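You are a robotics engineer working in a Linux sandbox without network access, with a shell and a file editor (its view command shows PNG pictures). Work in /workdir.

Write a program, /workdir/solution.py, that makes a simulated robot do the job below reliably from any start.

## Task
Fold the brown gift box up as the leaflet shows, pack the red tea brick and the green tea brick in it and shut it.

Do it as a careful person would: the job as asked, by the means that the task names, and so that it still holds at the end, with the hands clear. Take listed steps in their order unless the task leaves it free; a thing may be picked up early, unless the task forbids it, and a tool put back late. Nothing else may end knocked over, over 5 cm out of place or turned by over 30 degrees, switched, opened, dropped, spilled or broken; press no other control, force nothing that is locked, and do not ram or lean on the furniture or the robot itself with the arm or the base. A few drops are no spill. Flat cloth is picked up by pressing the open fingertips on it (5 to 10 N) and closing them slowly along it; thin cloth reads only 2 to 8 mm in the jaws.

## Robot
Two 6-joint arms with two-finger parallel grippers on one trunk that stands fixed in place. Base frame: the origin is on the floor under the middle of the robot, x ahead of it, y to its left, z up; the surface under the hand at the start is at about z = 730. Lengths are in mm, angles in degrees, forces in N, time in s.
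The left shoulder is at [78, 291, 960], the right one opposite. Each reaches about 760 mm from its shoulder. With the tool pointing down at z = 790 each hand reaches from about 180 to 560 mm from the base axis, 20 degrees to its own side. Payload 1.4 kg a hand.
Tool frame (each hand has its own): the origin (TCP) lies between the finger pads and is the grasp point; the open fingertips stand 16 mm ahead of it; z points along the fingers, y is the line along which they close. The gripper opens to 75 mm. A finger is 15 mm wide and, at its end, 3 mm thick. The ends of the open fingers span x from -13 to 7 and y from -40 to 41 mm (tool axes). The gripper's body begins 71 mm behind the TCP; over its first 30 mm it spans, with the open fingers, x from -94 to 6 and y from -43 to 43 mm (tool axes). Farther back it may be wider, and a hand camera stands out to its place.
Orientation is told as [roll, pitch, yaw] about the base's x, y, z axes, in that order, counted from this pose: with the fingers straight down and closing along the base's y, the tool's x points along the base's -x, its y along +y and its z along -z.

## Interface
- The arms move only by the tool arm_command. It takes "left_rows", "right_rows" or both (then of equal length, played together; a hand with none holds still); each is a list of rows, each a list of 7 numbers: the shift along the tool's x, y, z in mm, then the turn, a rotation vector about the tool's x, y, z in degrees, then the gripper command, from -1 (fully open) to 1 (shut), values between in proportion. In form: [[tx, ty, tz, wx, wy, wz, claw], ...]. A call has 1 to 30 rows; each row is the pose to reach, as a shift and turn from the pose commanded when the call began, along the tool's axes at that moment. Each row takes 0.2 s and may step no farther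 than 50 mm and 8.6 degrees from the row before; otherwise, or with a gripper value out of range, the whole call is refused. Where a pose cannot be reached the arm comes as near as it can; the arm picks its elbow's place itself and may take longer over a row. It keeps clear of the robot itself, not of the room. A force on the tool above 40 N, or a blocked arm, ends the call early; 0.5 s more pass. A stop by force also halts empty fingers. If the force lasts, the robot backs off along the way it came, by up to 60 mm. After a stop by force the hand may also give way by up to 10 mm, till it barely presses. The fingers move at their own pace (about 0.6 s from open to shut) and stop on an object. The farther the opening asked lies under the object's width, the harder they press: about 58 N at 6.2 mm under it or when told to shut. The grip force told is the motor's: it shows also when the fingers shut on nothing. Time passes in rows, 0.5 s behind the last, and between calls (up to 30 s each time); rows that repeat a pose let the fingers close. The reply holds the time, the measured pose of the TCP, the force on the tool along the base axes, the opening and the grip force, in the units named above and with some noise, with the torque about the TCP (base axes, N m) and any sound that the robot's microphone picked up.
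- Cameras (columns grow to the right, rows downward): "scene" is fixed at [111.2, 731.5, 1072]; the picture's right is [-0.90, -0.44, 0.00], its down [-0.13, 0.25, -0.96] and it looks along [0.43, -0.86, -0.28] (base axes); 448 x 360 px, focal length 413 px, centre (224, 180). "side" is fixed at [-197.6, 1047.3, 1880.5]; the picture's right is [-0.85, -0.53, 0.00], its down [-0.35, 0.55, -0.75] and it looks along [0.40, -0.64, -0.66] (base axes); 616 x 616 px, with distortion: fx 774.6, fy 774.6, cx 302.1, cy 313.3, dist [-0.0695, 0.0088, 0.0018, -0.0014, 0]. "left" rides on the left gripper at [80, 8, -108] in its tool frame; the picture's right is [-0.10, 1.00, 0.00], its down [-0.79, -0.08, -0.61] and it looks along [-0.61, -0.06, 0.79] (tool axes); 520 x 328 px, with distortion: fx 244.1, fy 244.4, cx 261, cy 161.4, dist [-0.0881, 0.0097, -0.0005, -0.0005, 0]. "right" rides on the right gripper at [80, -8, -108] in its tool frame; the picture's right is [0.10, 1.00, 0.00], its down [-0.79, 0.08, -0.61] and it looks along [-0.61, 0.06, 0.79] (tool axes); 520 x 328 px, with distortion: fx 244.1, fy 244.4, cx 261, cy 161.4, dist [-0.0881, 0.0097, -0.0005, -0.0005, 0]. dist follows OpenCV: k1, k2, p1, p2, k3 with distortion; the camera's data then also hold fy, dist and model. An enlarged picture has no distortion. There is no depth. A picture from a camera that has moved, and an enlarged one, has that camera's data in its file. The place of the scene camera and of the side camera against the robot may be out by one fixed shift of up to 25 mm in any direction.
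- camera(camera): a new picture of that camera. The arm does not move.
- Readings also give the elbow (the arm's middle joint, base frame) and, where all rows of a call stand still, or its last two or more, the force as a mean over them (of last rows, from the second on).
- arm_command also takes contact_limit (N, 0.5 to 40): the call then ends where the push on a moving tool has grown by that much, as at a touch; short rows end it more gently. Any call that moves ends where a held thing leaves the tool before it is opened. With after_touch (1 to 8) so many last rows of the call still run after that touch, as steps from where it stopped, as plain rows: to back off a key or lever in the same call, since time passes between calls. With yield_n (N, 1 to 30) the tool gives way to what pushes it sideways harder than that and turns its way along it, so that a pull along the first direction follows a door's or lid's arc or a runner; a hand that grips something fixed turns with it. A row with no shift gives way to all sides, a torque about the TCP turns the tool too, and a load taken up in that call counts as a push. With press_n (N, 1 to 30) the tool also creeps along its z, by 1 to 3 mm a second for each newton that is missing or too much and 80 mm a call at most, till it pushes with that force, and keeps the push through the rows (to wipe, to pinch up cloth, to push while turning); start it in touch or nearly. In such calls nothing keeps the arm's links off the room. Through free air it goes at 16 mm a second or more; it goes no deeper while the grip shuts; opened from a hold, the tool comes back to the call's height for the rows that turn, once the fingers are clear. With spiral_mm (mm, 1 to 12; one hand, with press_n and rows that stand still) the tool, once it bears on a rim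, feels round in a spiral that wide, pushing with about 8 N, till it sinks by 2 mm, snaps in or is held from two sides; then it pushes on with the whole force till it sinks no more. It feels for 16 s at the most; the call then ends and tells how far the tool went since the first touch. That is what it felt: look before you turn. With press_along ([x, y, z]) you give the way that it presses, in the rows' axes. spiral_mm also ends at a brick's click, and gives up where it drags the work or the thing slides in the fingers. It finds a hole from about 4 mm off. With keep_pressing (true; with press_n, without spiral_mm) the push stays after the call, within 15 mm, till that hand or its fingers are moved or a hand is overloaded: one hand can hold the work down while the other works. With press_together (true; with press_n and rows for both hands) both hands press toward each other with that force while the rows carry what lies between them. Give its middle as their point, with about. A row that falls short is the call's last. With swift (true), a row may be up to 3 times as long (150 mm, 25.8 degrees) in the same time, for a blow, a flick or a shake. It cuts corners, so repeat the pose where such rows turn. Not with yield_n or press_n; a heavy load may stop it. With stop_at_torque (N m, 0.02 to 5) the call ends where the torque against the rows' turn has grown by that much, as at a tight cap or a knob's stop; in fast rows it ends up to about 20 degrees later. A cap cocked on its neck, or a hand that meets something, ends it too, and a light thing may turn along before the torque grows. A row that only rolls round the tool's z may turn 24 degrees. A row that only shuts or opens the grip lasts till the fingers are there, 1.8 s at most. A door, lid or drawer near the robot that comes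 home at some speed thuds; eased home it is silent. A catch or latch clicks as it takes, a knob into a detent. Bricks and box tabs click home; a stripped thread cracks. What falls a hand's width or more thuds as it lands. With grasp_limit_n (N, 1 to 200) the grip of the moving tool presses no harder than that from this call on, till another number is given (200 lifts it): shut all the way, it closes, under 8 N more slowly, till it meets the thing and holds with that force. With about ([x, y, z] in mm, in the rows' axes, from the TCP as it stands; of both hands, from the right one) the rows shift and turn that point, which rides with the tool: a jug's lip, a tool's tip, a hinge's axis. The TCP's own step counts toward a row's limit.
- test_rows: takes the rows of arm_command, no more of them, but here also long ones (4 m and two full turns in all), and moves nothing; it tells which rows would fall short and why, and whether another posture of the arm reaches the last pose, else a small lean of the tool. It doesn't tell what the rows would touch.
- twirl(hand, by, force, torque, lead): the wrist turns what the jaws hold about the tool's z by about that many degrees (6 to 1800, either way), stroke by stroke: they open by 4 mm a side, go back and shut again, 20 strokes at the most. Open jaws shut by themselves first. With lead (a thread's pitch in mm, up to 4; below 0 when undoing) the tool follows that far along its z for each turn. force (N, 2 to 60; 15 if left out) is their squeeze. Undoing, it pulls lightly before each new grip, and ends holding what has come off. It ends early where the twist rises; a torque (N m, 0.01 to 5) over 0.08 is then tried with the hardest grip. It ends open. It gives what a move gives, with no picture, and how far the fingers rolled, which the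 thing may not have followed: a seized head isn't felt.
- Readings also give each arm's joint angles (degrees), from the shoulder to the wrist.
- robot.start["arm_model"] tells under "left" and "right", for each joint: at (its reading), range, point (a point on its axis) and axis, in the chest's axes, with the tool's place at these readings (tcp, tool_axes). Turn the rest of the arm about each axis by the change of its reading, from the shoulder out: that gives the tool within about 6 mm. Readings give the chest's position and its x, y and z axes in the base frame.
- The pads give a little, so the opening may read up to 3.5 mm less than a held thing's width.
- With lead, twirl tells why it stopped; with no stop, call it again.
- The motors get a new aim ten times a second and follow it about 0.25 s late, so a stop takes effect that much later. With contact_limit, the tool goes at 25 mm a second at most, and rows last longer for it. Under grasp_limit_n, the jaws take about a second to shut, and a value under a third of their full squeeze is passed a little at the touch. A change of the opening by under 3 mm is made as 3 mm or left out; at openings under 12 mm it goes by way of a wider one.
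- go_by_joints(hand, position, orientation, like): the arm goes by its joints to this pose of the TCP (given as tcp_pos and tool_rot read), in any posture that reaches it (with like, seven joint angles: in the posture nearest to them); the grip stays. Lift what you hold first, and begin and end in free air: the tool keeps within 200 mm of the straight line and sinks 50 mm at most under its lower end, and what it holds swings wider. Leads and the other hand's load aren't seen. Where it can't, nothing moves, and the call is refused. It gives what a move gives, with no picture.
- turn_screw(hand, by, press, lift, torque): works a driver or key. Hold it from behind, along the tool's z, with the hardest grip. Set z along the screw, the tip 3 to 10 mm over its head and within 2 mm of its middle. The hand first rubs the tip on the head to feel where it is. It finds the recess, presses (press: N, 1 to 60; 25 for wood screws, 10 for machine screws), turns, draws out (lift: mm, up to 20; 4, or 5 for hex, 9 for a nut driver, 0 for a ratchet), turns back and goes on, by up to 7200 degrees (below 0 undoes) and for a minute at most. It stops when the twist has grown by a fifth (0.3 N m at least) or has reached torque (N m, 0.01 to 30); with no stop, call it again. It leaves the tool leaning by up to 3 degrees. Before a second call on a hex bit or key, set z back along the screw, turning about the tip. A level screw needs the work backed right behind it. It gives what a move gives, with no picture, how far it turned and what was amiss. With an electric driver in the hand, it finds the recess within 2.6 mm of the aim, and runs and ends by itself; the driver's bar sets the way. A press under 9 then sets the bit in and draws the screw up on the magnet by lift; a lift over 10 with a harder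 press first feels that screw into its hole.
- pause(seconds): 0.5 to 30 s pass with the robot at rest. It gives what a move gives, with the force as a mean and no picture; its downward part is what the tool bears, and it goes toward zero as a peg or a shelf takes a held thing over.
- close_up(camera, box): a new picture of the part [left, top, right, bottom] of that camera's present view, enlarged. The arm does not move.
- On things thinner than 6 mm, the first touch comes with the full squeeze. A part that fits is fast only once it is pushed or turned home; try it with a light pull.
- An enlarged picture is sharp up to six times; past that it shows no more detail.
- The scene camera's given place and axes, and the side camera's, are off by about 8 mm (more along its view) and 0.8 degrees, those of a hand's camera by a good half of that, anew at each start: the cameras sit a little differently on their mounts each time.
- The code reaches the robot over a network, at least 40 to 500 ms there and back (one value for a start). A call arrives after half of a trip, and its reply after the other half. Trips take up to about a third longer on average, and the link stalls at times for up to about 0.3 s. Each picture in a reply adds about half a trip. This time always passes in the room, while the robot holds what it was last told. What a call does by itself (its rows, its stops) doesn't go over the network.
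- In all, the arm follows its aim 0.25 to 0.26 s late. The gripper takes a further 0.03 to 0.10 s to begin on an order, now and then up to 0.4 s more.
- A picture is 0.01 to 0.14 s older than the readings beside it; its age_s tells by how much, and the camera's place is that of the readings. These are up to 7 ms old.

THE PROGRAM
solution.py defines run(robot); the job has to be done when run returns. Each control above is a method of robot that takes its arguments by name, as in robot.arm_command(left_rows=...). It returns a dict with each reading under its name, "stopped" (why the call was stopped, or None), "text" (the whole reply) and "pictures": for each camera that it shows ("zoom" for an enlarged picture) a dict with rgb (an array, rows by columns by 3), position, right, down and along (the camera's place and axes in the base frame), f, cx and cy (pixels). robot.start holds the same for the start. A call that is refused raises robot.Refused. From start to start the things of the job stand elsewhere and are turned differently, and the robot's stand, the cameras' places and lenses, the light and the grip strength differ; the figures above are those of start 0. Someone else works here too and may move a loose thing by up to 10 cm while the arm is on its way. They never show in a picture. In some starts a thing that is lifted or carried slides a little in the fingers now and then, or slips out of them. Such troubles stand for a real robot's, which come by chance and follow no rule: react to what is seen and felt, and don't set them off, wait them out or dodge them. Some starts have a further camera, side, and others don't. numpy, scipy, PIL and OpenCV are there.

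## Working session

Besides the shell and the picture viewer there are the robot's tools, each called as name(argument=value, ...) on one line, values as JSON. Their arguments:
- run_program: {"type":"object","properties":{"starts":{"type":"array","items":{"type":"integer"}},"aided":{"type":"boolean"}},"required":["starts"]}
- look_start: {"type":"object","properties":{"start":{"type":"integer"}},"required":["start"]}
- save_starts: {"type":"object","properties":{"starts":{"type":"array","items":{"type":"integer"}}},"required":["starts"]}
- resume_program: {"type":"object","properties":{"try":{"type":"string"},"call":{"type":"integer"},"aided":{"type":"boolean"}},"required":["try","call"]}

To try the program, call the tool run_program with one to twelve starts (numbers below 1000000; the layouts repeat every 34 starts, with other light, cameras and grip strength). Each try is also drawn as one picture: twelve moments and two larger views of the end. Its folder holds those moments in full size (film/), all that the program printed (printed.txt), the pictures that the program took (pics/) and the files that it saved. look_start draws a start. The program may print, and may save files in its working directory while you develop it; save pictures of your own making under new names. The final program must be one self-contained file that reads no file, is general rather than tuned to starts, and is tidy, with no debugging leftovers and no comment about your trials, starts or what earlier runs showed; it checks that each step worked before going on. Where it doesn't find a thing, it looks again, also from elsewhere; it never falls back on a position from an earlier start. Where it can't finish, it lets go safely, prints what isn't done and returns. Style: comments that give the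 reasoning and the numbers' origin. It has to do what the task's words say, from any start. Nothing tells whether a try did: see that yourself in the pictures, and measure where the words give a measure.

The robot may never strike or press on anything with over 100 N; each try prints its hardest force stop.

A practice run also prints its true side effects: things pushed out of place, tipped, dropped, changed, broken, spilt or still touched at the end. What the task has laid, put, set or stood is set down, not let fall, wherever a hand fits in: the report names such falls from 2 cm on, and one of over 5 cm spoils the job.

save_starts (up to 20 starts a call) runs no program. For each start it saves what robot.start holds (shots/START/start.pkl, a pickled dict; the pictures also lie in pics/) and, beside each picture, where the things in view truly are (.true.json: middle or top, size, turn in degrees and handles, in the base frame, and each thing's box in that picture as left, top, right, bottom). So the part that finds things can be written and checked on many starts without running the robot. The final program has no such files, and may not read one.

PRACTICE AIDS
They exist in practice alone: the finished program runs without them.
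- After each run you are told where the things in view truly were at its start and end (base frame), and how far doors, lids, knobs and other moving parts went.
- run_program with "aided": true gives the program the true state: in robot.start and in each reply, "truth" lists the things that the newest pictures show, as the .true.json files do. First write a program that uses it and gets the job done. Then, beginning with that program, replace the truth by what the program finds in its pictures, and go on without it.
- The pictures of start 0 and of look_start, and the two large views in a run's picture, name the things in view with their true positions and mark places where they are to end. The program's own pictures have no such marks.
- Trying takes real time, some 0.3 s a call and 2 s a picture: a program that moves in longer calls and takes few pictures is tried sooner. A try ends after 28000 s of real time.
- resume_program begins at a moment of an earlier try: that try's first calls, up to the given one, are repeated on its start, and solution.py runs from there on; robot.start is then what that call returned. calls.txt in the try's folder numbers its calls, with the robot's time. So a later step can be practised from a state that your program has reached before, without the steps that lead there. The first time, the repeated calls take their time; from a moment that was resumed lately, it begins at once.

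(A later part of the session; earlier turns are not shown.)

View /tmp/m.png

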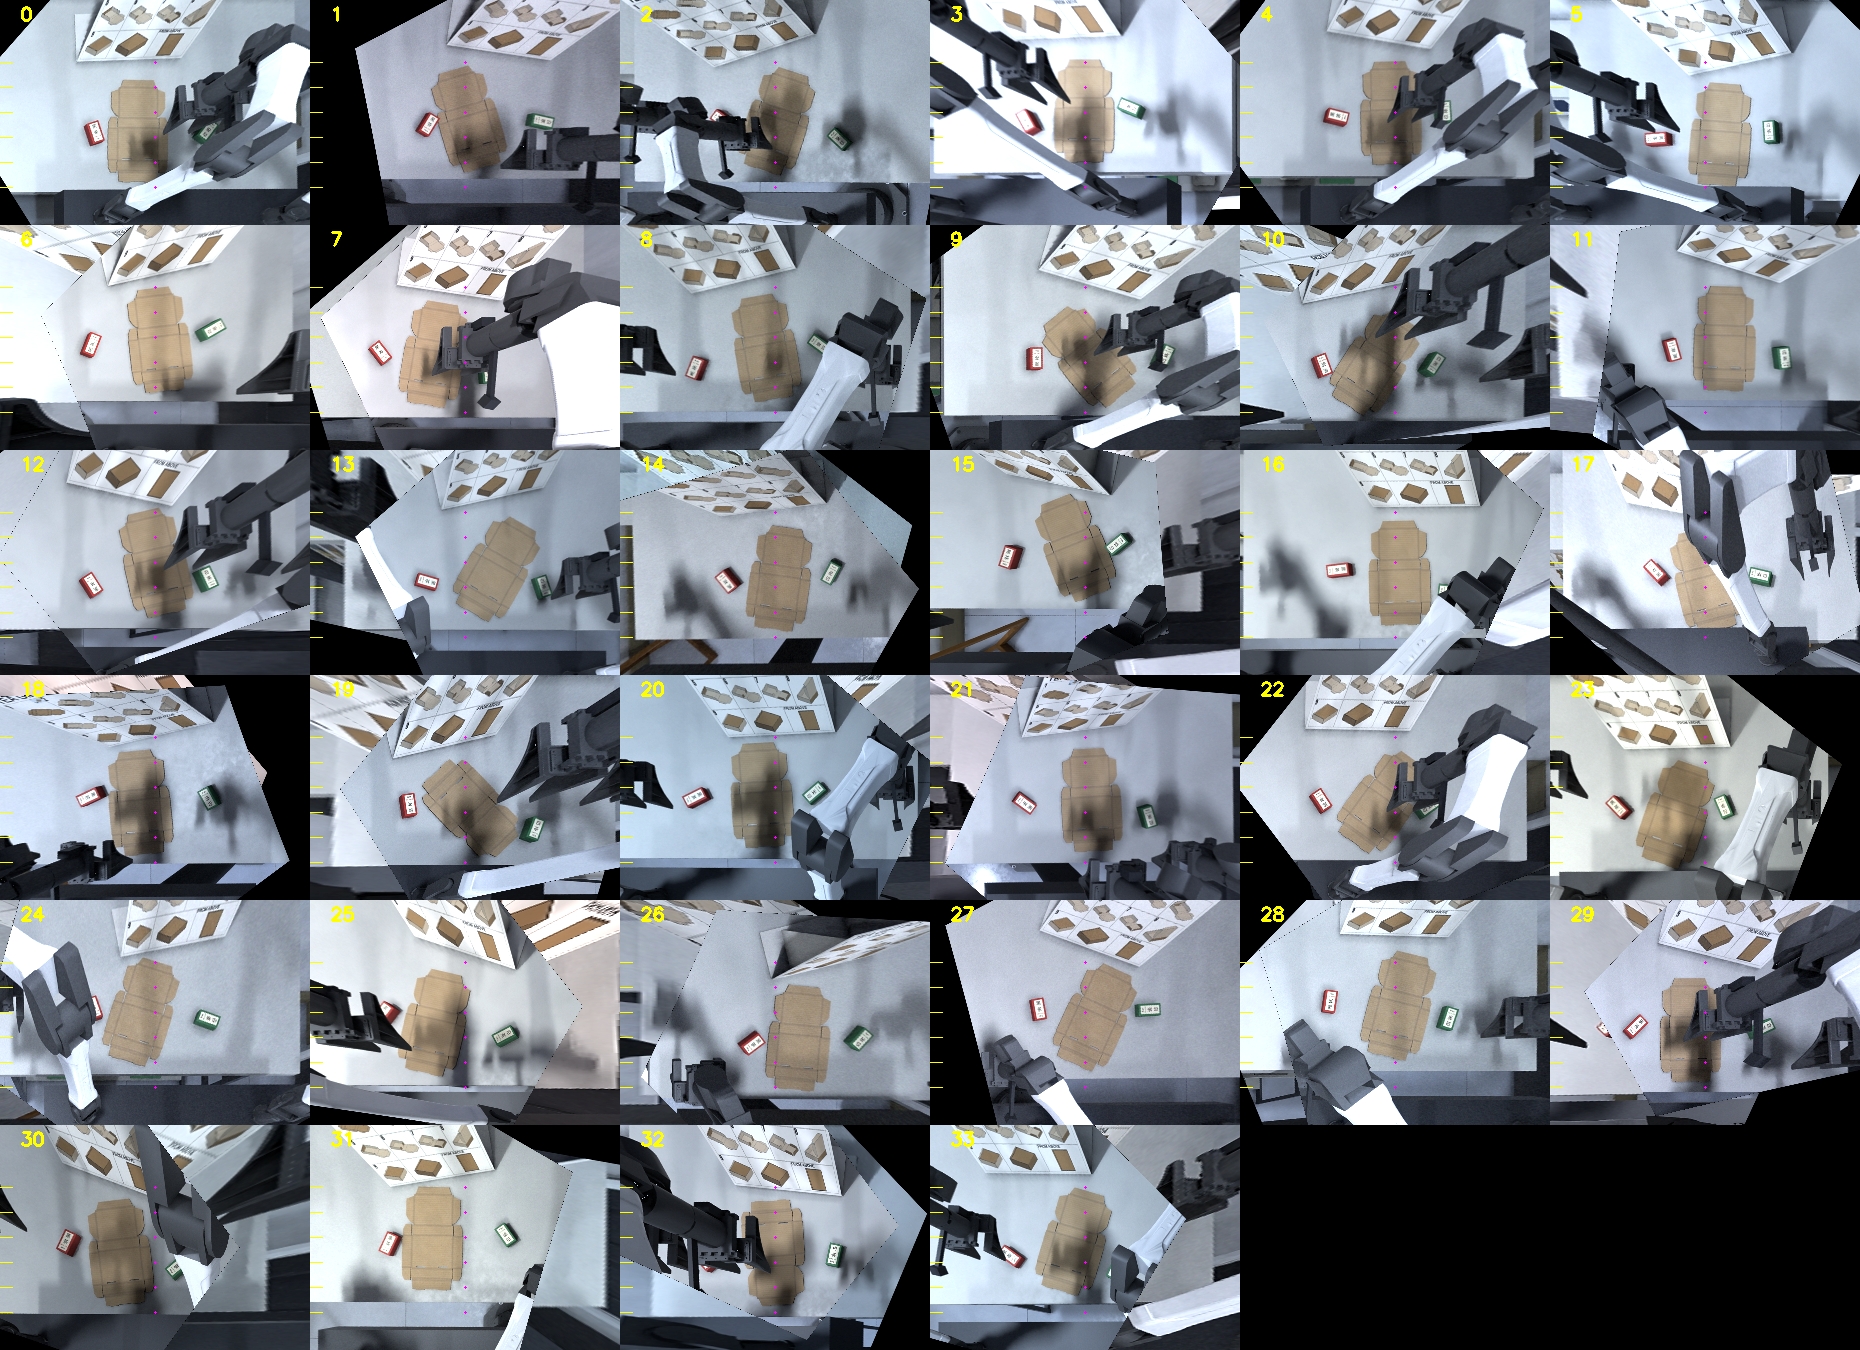

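```bash
cd /workdir; ls; ls dev runs; cat dev/vis0.py dev/lib1.py
```

```text
dev
pics
runs
shots
solution.py
start0
dev:
e1.py
e2.py
e3.py
e4.py
e5.py
last.sh
lib0.py
lib1.py
mont.py
vis0.py

runs:
003_start0
004_start0
005_start0
006_start0
007_start0
008_start0
008_start21
008_start3
009_start0
010_start0
import numpy as np, cv2
from scipy.spatial.transform import Rotation as Rot
from scipy.ndimage import map_coordinates
np.set_printoptions(precision=2,suppress=True,linewidth=200)
R0=np.diag([-1.,1,-1])
def rpy(r,p,y): return Rot.from_euler('xyz',[r,p,y],degrees=True).as_matrix()@R0
def T(R=np.eye(3),p=(0,0,0)):
    M=np.eye(4); M[:3,:3]=R; M[:3,3]=p; return M
def expm(x): return T(Rot.from_rotvec(x[3:]).as_matrix(),x[:3])
def logm(M): return np.r_[M[:3,3],Rot.from_matrix(M[:3,:3]).as_rotvec()]
inv=np.linalg.inv
def ap(M,P): return P@M[:3,:3].T+M[:3,3]
def cam_T(k):
    return T(Rot.from_matrix(np.c_[k['right'],k['down'],k['along']]).as_matrix(),k['position'])
def proj(k,P):
    z=np.maximum(P[...,2],1e-3); x=P[...,0]/z; y=P[...,1]/z
    if 'dist' in k:
        k1,k2,p1,p2,k3=k['dist']; r=x*x+y*y; s=1+r*(k1+r*(k2+r*k3))
        x,y=x*s+2*p1*x*y+p2*(r+2*x*x),y*s+p1*(r+2*y*y)+2*p2*x*y
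    return np.stack([k['cx']+k['f']*x-.5,k['cy']+k.get('fy',k['f'])*y-.5],-1)
HALF=[(-149.7,0),(-149.7,27.5),(-152.7,29.5),(-152.7,61),(-149.7,63),(-149.7,76.5),(-106,79.3),(-106,84.5),(-113.3,84.5),(-113.3,109.5),(-94,119),(-63.5,119),(-63.5,120.8),(63.5,120.8),(63.5,119),(89,119),(109.5,109.5),(109.5,84.5),(106,84.5),(106,78),(112,78),(114,86),(118,91.5),(131,101),(146,108.3),(210,108.3),(221,78.5),(228.5,78),(228.5,72),(259,61),(259,0)]
def outline(step=4):
    P=[];N=[];I=[]
    for sg in(1,-1):
        for i,(a,b) in enumerate(zip(HALF,HALF[1:])):
            a=np.array(a);b=np.array(b);L=np.linalg.norm(b-a)
            if L<8 : continue
            d=(b-a)/L; n=np.array([-d[1],d[0]])
            for t in np.linspace(2,L-2,max(2,int(L/step))):
                p=a+d*t; P.append([p[0],p[1]*sg,2.8]); N.append([n[0],n[1]*sg,0]); I.append(i)
    return np.array(P),np.array(N),np.array(I)
def brown(k):
    im=k['rgb'].astype('f4')
    return im
def fit(k,Tcb,P,N,mask,ranges=(20,10,5,3,3),prior=None):
    im=k['rgb'].astype('f4'); H,W=im.shape[:2]
    f=cv2.GaussianBlur(im[...,0]-im[...,2],(0,0),.7); lum=cv2.GaussianBlur(im.mean(2),(0,0),.7)
    for rg in ranges:
        C=ap(Tcb,P); u=proj(k,C); d=proj(k,ap(Tcb,P+N*.1))-u
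        t=proj(k,ap(Tcb,P+np.cross(N,[0,0,1.])*.1))-u; n=np.c_[t[:,1],-t[:,0]]; n/=np.linalg.norm(n,axis=1)[:,None]; n*=np.sign((n*d).sum(1))[:,None]
        s=np.arange(-rg-3,rg+3.01,.5)
        S=u[:,None]+s[None,:,None]*n[:,None]
        ok=(C[:,2]>30)&(np.hypot(C[:,0],C[:,1])<1.6*C[:,2])&(S.min(1)>1).all(1)&(S[...,0].max(1)<W-2)&(S[...,1].max(1)<H-2)
        ok&=map_coordinates(mask,[S[...,1],S[...,0]],order=0).max(1)==0
        F=map_coordinates(f,[S[...,1],S[...,0]],order=1)
        G=(F[:,:-4]-F[:,4:]); sg=s[2:-2]
        j=G[:,1:-1].argmax(1)+1; r=np.arange(len(j)); a,b,c=G[r,j-1],G[r,j],G[r,j+1]
        off=sg[j]+.5*np.clip(.5*(a-c)/np.minimum(a-2*b+c,-1e-6),-1,1)
        ok&=(b>5)&(np.abs(off)<rg+.5)
        tgt=u+off[:,None]*n
        for it in range(5):
            res=lambda M:((proj(k,ap(M,P[ok]))-tgt[ok])*n[ok]).sum(1)
            r0=res(Tcb); e=np.r_[[.01]*3,[1e-4]*3]
            J=np.stack([(res(expm(np.eye(6)[i]*e[i])@Tcb)-r0)/e[i] for i in range(6)],1)
            w=1/(1+(r0/(rg/4))**2)
            A=J.T@(J*w[:,None])+np.diag([1e-3]*3+[30]*3)
            Tcb=expm(-np.linalg.solve(A,J.T@(w*r0)))@Tcb
    r0=res(Tcb)
    return Tcb,dict(ok=ok,res=r0,tgt=tgt,A=A,scale=(d*n).sum(1)[ok]*10)
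def finger_mask(k):
    m=np.zeros(k['rgb'].shape[:2],'u1')
    cv2.fillPoly(m,[np.array([(260,122),(278,122),(345,215),(360,262),(410,275),(410,328),(110,328),(110,275),(180,262),(190,215)])+[(0 if k['h']=='right' else -18),0]],1)
    return m
def fk(m,q):
    M=np.eye(4); out=[]
    for i in range(7):
        if i!=2:
            a=np.array(m['axis'][i]); a/=np.linalg.norm(a); p=np.array(m['point'][i]); R=Rot.from_rotvec(a*np.radians(q[i]-m['at'][i])).as_matrix()
            M=M@T(R,p-R@p)
    return M@T(Rot.from_matrix(np.array(m['tool_axes']).T).as_matrix(),m['tcp'])
def box_pose(truth):
    loc={'box':(0,0),'right side':(0,-101.2),'left side':(0,101.2),'front wall':(-86.2,0),'back wall':(86.2,0),'wall top':(-109,0),'inner wall':(-131.6,0),'lid':(167.2,0),'right front ear':(-87.3,-100.9),'left front ear':(-87.3,100.9),'right back ear':(85.5,-100.9),'left back ear':(85.5,100.9),'right lid wing':(169.7,-91.5),'left lid wing':(169.7,91.5),'lid flap':(243.3,0)}
    a=np.array([loc[k] for k in loc if k in truth])@[1,1j]; b=np.array([truth[k]['centre'][:2] for k in loc if k in truth])@[1,1j]
    r=((b-b.mean())*np.conj(a-a.mean())).sum(); r/=abs(r); o=b.mean()-r*a.mean()
    return T(Rot.from_rotvec([0,0,np.angle(r)]).as_matrix(),[o.real,o.imag,730])
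import time, pickle
LOG=open('log.txt','a')
def log(*a):
    print(*a,file=LOG); LOG.flush()
V=lambda *a: np.array(a,float)
HANDS=('left','right')
def rot(axis,deg):
    a=np.array(axis,float); return Rot.from_rotvec(a/np.linalg.norm(a)*np.radians(deg)).as_matrix()
def at(tip,R,off=(0,0,16)):
    return T(R,np.array(tip,float)-R@np.array(off,float))
def shift(M,d): return T(p=d)@M
def about(M,p,axis,deg):
    R=rot(axis,deg); p=np.array(p,float); return T(R,p-R@p)@M
def claw(w): return float(np.clip(1-w/37.5,-1,1))
OP,ON,_=outline()
f1=lambda v:'['+' '.join('%.1f'%x for x in v)+']'
class Bot:
    def __init__(s,robot):
        s.robot=robot; s.r=robot.start; s.truth={}; s.seen={}
        s.note(s.r)
        s.cmd={h:s.read(h) for h in HANDS}
        s.grip={h:claw(s.r[h+'_gripper_width']) for h in HANDS}
        s.fix={h:(np.eye(3),V(0,0,0)) for h in HANDS}
    def note(s,r):
        if 'left_tcp_pos' in r: s.r=r
        s.seen.update(r.get('pictures') or {})
        for t in r.get('truth',[]): s.truth[t['name'].replace('brown gift box','box').replace('box ','')]=t
        return r
    def read(s,h): return T(rpy(*s.r[h+'_tool_rot']),s.r[h+'_tcp_pos'])
    def true(s,h,M=None):
        M=s.read(h) if M is None else M
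        return T(s.fix[h][0]@M[:3,:3],M[:3,3]+s.fix[h][1])
    def aim(s,h): return s.true(h,s.cmd[h])
    def untrue(s,h,M): return T(s.fix[h][0].T@M[:3,:3],M[:3,3]-s.fix[h][1])
    def force(s,h): return np.array(s.r.get(h+'_mean force',s.r[h+'_ft_force']))
    def line(s,a,b,step,turn):
        w=Rot.from_matrix(a[:3,:3].T@b[:3,:3]).as_rotvec(); d=b[:3,3]-a[:3,3]
        n=max(1,int(np.ceil(max(np.linalg.norm(d)/step,np.degrees(np.linalg.norm(w))/turn))))
        return [T(a[:3,:3]@Rot.from_rotvec(w*k/n).as_matrix(),a[:3,3]+d*k/n) for k in range(1,n+1)]
    def play(s,paths,**kw):
        n=max(len(p) for p in paths.values())
        paths={h:p+[p[-1]]*(n-len(p)) for h,p in paths.items()}
        for i in range(0,n,30):
            rows={}
            for h,path in paths.items():
                rows[h+'_rows']=[]
                for M,g in path[i:i+30]:
                    x=logm(inv(s.cmd[h])@M); rows[h+'_rows'].append([*map(float,x[:3]),*map(float,np.degrees(x[3:])),g])
            r=s.note(s.robot.arm_command(**rows,**kw))
            for h,path in paths.items(): s.cmd[h],s.grip[h]=path[i:i+30][-1]
            extra=[l for l in r['text'].split('\n') if not l.startswith(('time','left_','right_','chest','left joints','right joints'))]
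            if extra: log('  #',[e[:150] for e in extra if 'as much as was asked' not in e])
            if r['stopped'] or 'out of reach' in r['text']:
                for h in paths: s.cmd[h]=s.read(h)
                return r
        return r
    def go(s,step=25,turn=6,hold=0,**kw):
        paths={}
        for h in HANDS:
            if h in kw:
                way=kw.pop(h)
                if not isinstance(way,list): way=[way]
                a=s.cmd[h]; path=[]; g=s.grip[h]
                for b in way:
                    if isinstance(b,tuple): b,w=b; g=claw(w)
                    b=s.untrue(h,b)
                    path+=[(q,g) for q in s.line(a,b,step,turn)]; a=b
                paths[h]=path+[path[-1]]*hold
        return s.play(paths,**kw)
    def angles(s):
        ab=lambda k:''.join(w[0] for w in k.split()).upper() if k!='lid' else 'LID'
        b=s.truth['box']
        return f"box{f1(b['centre'])} y{b['yaw']} t{b['tilt']} "+' '.join(f"{ab(k)}={t['now']:.0f}" for k,t in s.truth.items() if 'now' in t and abs(t['now'])>0.5)
    def st(s,tag,h=None):
        log(f"{tag} t={s.r['time']}",*[f"{k[0]}:e{f1(s.read(k)[:3,3]-s.cmd[k][:3,3])} F{f1(s.force(k))} w{s.r[k+'_gripper_width']} g{s.r[k+'_grasp_force']}" for k in ([h] if h else HANDS)],s.angles())
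    def cam(s,c): return s.note(s.robot.camera(camera=c))['pictures'][c]
    def zoom(s,c,box): return s.note(s.robot.close_up(camera=c,box=[int(b) for b in box]))['pictures']['zoom']
    def zoom_at(s,c,P,size):
        k=s.seen.get(c) or s.cam(c)
        if c in HANDS:
            M=s.true(c); R=M[:3,:3]; sg=1 if c=='left' else -1
            k=dict(k,position=ap(M,V(80,8*sg,-108)),right=R@V(-.1*sg,.995,0),down=R@V(-.79,-.08*sg,-.61),along=R@V(-.61,-.06*sg,.79))
        d=np.array(P)-k['position']; z=d@k['along']; u=k['cx']+k['f']*(d@k['right'])/z; v=k['cy']+k['f']*(d@k['down'])/z
        H,W=k['rgb'].shape[:2]; w=min(size/2*k['f']/z,W/2); h=w*H/W
        u=np.clip(u,w,W-w); v=np.clip(v,h,H-h)
        return s.zoom(c,[u-w,v-h,u+w,v+h])
    def look(s,h,Tb):
        k=dict(s.cam(h),h=h); Tt=s.read(h); mount=inv(Tt)@cam_T(k)
        m=(cv2.GaussianBlur(k['rgb'].astype('f4'),(0,0),1)@V(1,0,-1)<4)&(cv2.GaussianBlur(k['rgb'].max(2),(0,0),1)<62); m[:120]=0
        m=cv2.dilate(cv2.morphologyEx(m.astype('u1'),cv2.MORPH_OPEN,np.ones((5,5))),np.ones((5,5)))
        Tcb,inf=fit(k,inv(s.true(h)@mount)@Tb,OP,ON,m,(25,15,8,4,3))
        M=Tb@inv(Tcb)@inv(mount)
        s.fix[h]=(M[:3,:3]@Tt[:3,:3].T,M[:3,3]-Tt[:3,3])
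        log('look',h,inf['ok'].sum(),'%.2f'%np.median(abs(inf['res'])),f1(s.fix[h][1]),f1(Rot.from_matrix(s.fix[h][0]).as_rotvec(degrees=True)))
```

View /workdir/start0/pics/000_side.png

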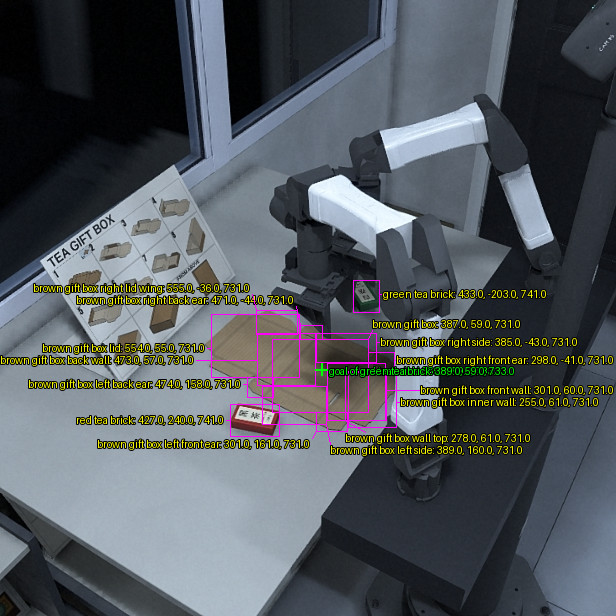

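```bash
cd /workdir; cat dev/e4.py; cat dev/last.sh dev/mont.py; ls runs/00[3-7]*/pics | head -80; cat shots/0/pics/000_side.true.json | head -60
```

```text
def run(robot):
    b=Bot(robot); Tb=box_pose(b.truth); h='right'
    go=lambda way,**k: b.go(**{h:[(Tb@w[0],w[1]) if isinstance(w,tuple) else Tb@w for w in way]},**k)
    cur=lambda: inv(Tb)@b.aim(h)
    b.go(left=(T(rpy(0,0,0),(300,330,900)),0),right=(Tb@at((0,-60,90),rpy(0,0,0)),0),hold=2); b.look(h,Tb)
    w=62; inner=(0,w/2,16)
    go([(at((0,-72,25),rpy(4,0,0),inner),w)],hold=3); b.look(h,Tb)
    go([at((0,-72,-10),rpy(4,0,0),inner)],step=3,contact_limit=4); b.st('touch',h)
    log(ap(inv(Tb)@b.true(h),np.array([inner,(0,-w/2,16)])))
    M=shift(cur(),(0,0,-9)); go([M],hold=2); b.st('press',h); b.zoom_at(h,ap(Tb,V(0,-100,0)),130)
    go([(M,0)],hold=3,grasp_limit_n=6); b.st('shut',h); b.zoom_at(h,ap(Tb,V(0,-100,0)),130)
    w=b.r[h+'_gripper_width']
    M=at(ap(M,V(0,w/2,16))+V(0,(62-w)/2*0,0),M[:3,:3],(0,w/2,16)); P=ap(M,V(0,w/2,16))
    for a in (8,16,24,32,40):
        go([shift(about(M,P+V(0,0,9),(1,0,0),-a),(0,0,0))],turn=3,hold=1); b.st(f'roll{a}',h)
        if a in(16,40): b.zoom_at(h,ap(Tb,V(0,-100,0)),130)
    go([(cur(),75)],hold=3); b.st('open',h); b.zoom_at(h,ap(Tb,V(0,-100,0)),130)
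    go([shift(cur(),(0,-15,70))],hold=3); b.st('away',h)
    b.note(robot.pause(seconds=5)); b.st('5s',h); b.cam(h)
#!/bin/bash
# usage: last.sh [cols width nlast]
cd /workdir; d=$(ls -d runs/* | sort -V | tail -1); echo $d; cat $d/log.txt; tail -5 $d/printed.txt
python3 dev/mont.py ${1:-3} ${2:-520} $(ls $d/pics/*.png | grep -v /000_ | tail -${3:-9})
import sys
from PIL import Image, ImageDraw
def mont(files,out,cols=3,W=600):
    ims=[Image.open(f).convert('RGB') for f in files]
    ims=[i.resize((W,int(W*i.size[1]/i.size[0])),Image.LANCZOS) for i in ims]
    rows=[ims[i:i+cols] for i in range(0,len(ims),cols)]
    H=sum(max(i.size[1] for i in r) for r in rows)
    M=Image.new('RGB',(W*min(cols,len(ims)),H)); y=0;k=0
    for r in rows:
        for j,i in enumerate(r):
            M.paste(i,(j*W,y)); ImageDraw.Draw(M).text((j*W+3,y+3),files[k].split('/')[-1],fill=(255,255,0)); k+=1
        y+=max(i.size[1] for i in r)
    M.save(out)
if __name__=='__main__':
    mont(sys.argv[3:],'/tmp/m.png',int(sys.argv[1]),int(sys.argv[2]))
runs/003_start0/pics:
000_left.json
000_left.png
000_right.json
000_right.png
000_scene.json
000_scene.png
000_side.json
000_side.png
001_zoom.json
001_zoom.png
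002_zoom.json
002_zoom.png
003_zoom.json
003_zoom.png
004_zoom.json
004_zoom.png
005_zoom.json
005_zoom.png
006_zoom.json
006_zoom.png
007_zoom.json
007_zoom.png

runs/004_start0/pics:
000_left.json
000_left.png
000_right.json
000_right.png
000_scene.json
000_scene.png
000_side.json
000_side.png
004_left.json
004_left.png
005_right.json
005_right.png
006_scene.json
006_scene.png
007_side.json
007_side.png
008_zoom.json
008_zoom.png
009_zoom.json
009_zoom.png
013_zoom.json
013_zoom.png
014_zoom.json
014_zoom.png

runs/005_start0/pics:
000_left.json
000_left.png
000_right.json
000_right.png
000_scene.json
000_scene.png
000_side.json
000_side.png
002_zoom.json
002_zoom.png
003_zoom.json
003_zoom.png
004_zoom.json
004_zoom.png
005_zoom.json
005_zoom.png
008_zoom.json
008_zoom.png
009_zoom.json
009_zoom.png
012_zoom.json
012_zoom.png
013_zoom.json
013_zoom.png
015_zoom.json
015_zoom.png
016_zoom.json
016_zoom.png

{"time_s": 0.0, "things": [{"name": "brown gift box", "centre": [387.0, 59.0, 731.0], "size": [163.0, 133.0, 3.0], "yaw": -91.0, "tilt": 0, "foot_top_z": [730.0, 733.0], "box": [272, 339, 368, 412]}, {"name": "red tea brick", "centre": [427.0, 240.0, 741.0], "size": [48.0, 85.0, 22.0], "yaw": -72.0, "tilt": 0, "foot_top_z": [730.0, 752.0], "box": [230, 404, 279, 436]}, {"name": "brown gift box inside", "top": [389.0, 59.0, 733.0], "size": [136.0, 96.0], "yaw": -91.0}, {"name": "green tea brick", "centre": [433.0, -203.0, 741.0], "size": [48.0, 85.0, 22.0], "yaw": 52.0, "tilt": 0, "foot_top_z": [730.0, 752.0], "box": [353, 280, 379, 312]}, {"name": "brown gift box right front ear", "centre": [298.0, -41.0, 731.0], "handles": [[280.0, -36.0, 731.0]], "moves": "turns", "axis": [0.02, 1.0, 0.0], "pivot": [322.0, -42.0, 731.0], "now": -0.0, "shut_open": [90.0, 0.0], "box":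 [368, 352, 394, 371]}, {"name": "brown gift box right side", "centre": [385.0, -43.0, 731.0], "moves": "turns", "axis": [-1.0, 0.02, 0.0], "pivot": [385.0, -23.0, 731.0], "now": 0.0, "shut_open": [90.0, 0.0], "box": [316, 333, 376, 362]}, {"name": "brown gift box front wall", "centre": [301.0, 60.0, 731.0], "moves": "turns", "axis": [0.02, 1.0, 0.0], "pivot": [320.0, 60.0, 731.0], "now": -0.0, "shut_open": [90.0, 0.0], "box": [327, 363, 385, 420]}, {"name": "brown gift box wall top", "centre": [278.0, 61.0, 731.0], "moves": "turns", "axis": [0.02, 1.0, 0.0], "pivot": [281.0, 61.0, 731.0], "now": -0.0, "shut_open": [90.0, 0.0], "box": [345, 371, 386, 420]}, {"name": "brown gift box right back ear", "centre": [471.0, -44.0, 731.0], "handles": [[487.0, -40.0, 731.0]], "moves": "turns", "axis": [-0.02, -1.0, 0.0], "pivot": [448.0, -44.0, 731.0], "now": 0.0, "shut_open": [90.0, 0.0], "box": [300, 325, 322, 339]}, {"name": "brown gift box inner wall", "centre": [255.0, 61.0, 731.0], "handles": [[244.0, 61.0, 731.0]], "moves": "turns", "axis": [0.02, 1.0, 0.0], "pivot": [275.0, 61.0, 731.0], "now": 0.0, "shut_open": [90.0, 0.0], "box": [348, 372, 396, 427]}, {"name": "brown gift box left front ear", "centre": [301.0, 161.0, 731.0], "handles": [[283.0, 153.0, 731.0]], "moves": "turns", "axis": [0.02, 1.0, 0.0], "pivot": [326.0, 162.0, 731.0], "now": -0.0, "shut_open": [90.0, 0.0], "box": [316, 412, 347, 431]}, {"name": "brown gift box back wall", "centre": [473.0, 57.0, 731.0], "moves": "turns", "axis": [-0.02, -1.0, 0.0], "pivot": [454.0, 57.0, 731.0], "now": -0.0, "shut_open": [90.0, 0.0], "box": [257, 333, 315, 385]}, {"name": "brown gift box left side", "centre": [389.0, 160.0, 731.0], "moves": "turns", "axis": [1.0, -0.02, 0.0], "pivot": [389.0, 140.0, 731.0], "now": 0.0,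 "shut_open": [90.0, 0.0], "box": [262, 386, 326, 424]}, {"name": "brown gift box right lid wing", "centre": [555.0, -36.0, 731.0], "handles": [[563.0, -45.0, 731.0]], "moves": "turns", "axis": [-1.0, 0.02, 0.0], "pivot": [553.0, -22.0, 731.0], "now": 0.0, "shut_open": [90.0, 0.0], "box": [256, 310, 297, 334]}, {"name": "brown gift box lid", "centre": [554.0, 55.0, 731.0], "moves": "turns", "axis": [-0.02, -1.0, 0.0], "pivot": [493.0, 57.0, 731.0], "now": 0.0, "shut_open": [90.0, 0.0], "box": [211, 314, 299, 377]}, {"name": "brown gift box left back ear", "centre": [474.0, 158.0, 731.0], "handles": [[490.0, 149.0, 731.0]], "moves": "turns", "axis": [-0.02, -1.0, 0.0], "pivot": [452.0, 159.0, 731.0], "now": 0.0, "shut_open": [90.0, 0.0], "box": [247, 377, 273, 397]}]}
```

```bash
cd /workdir; python3 dev/mont.py 2 760 runs/003_start0/pics/00[1-4]_zoom.png
```

```text
(no output)
```

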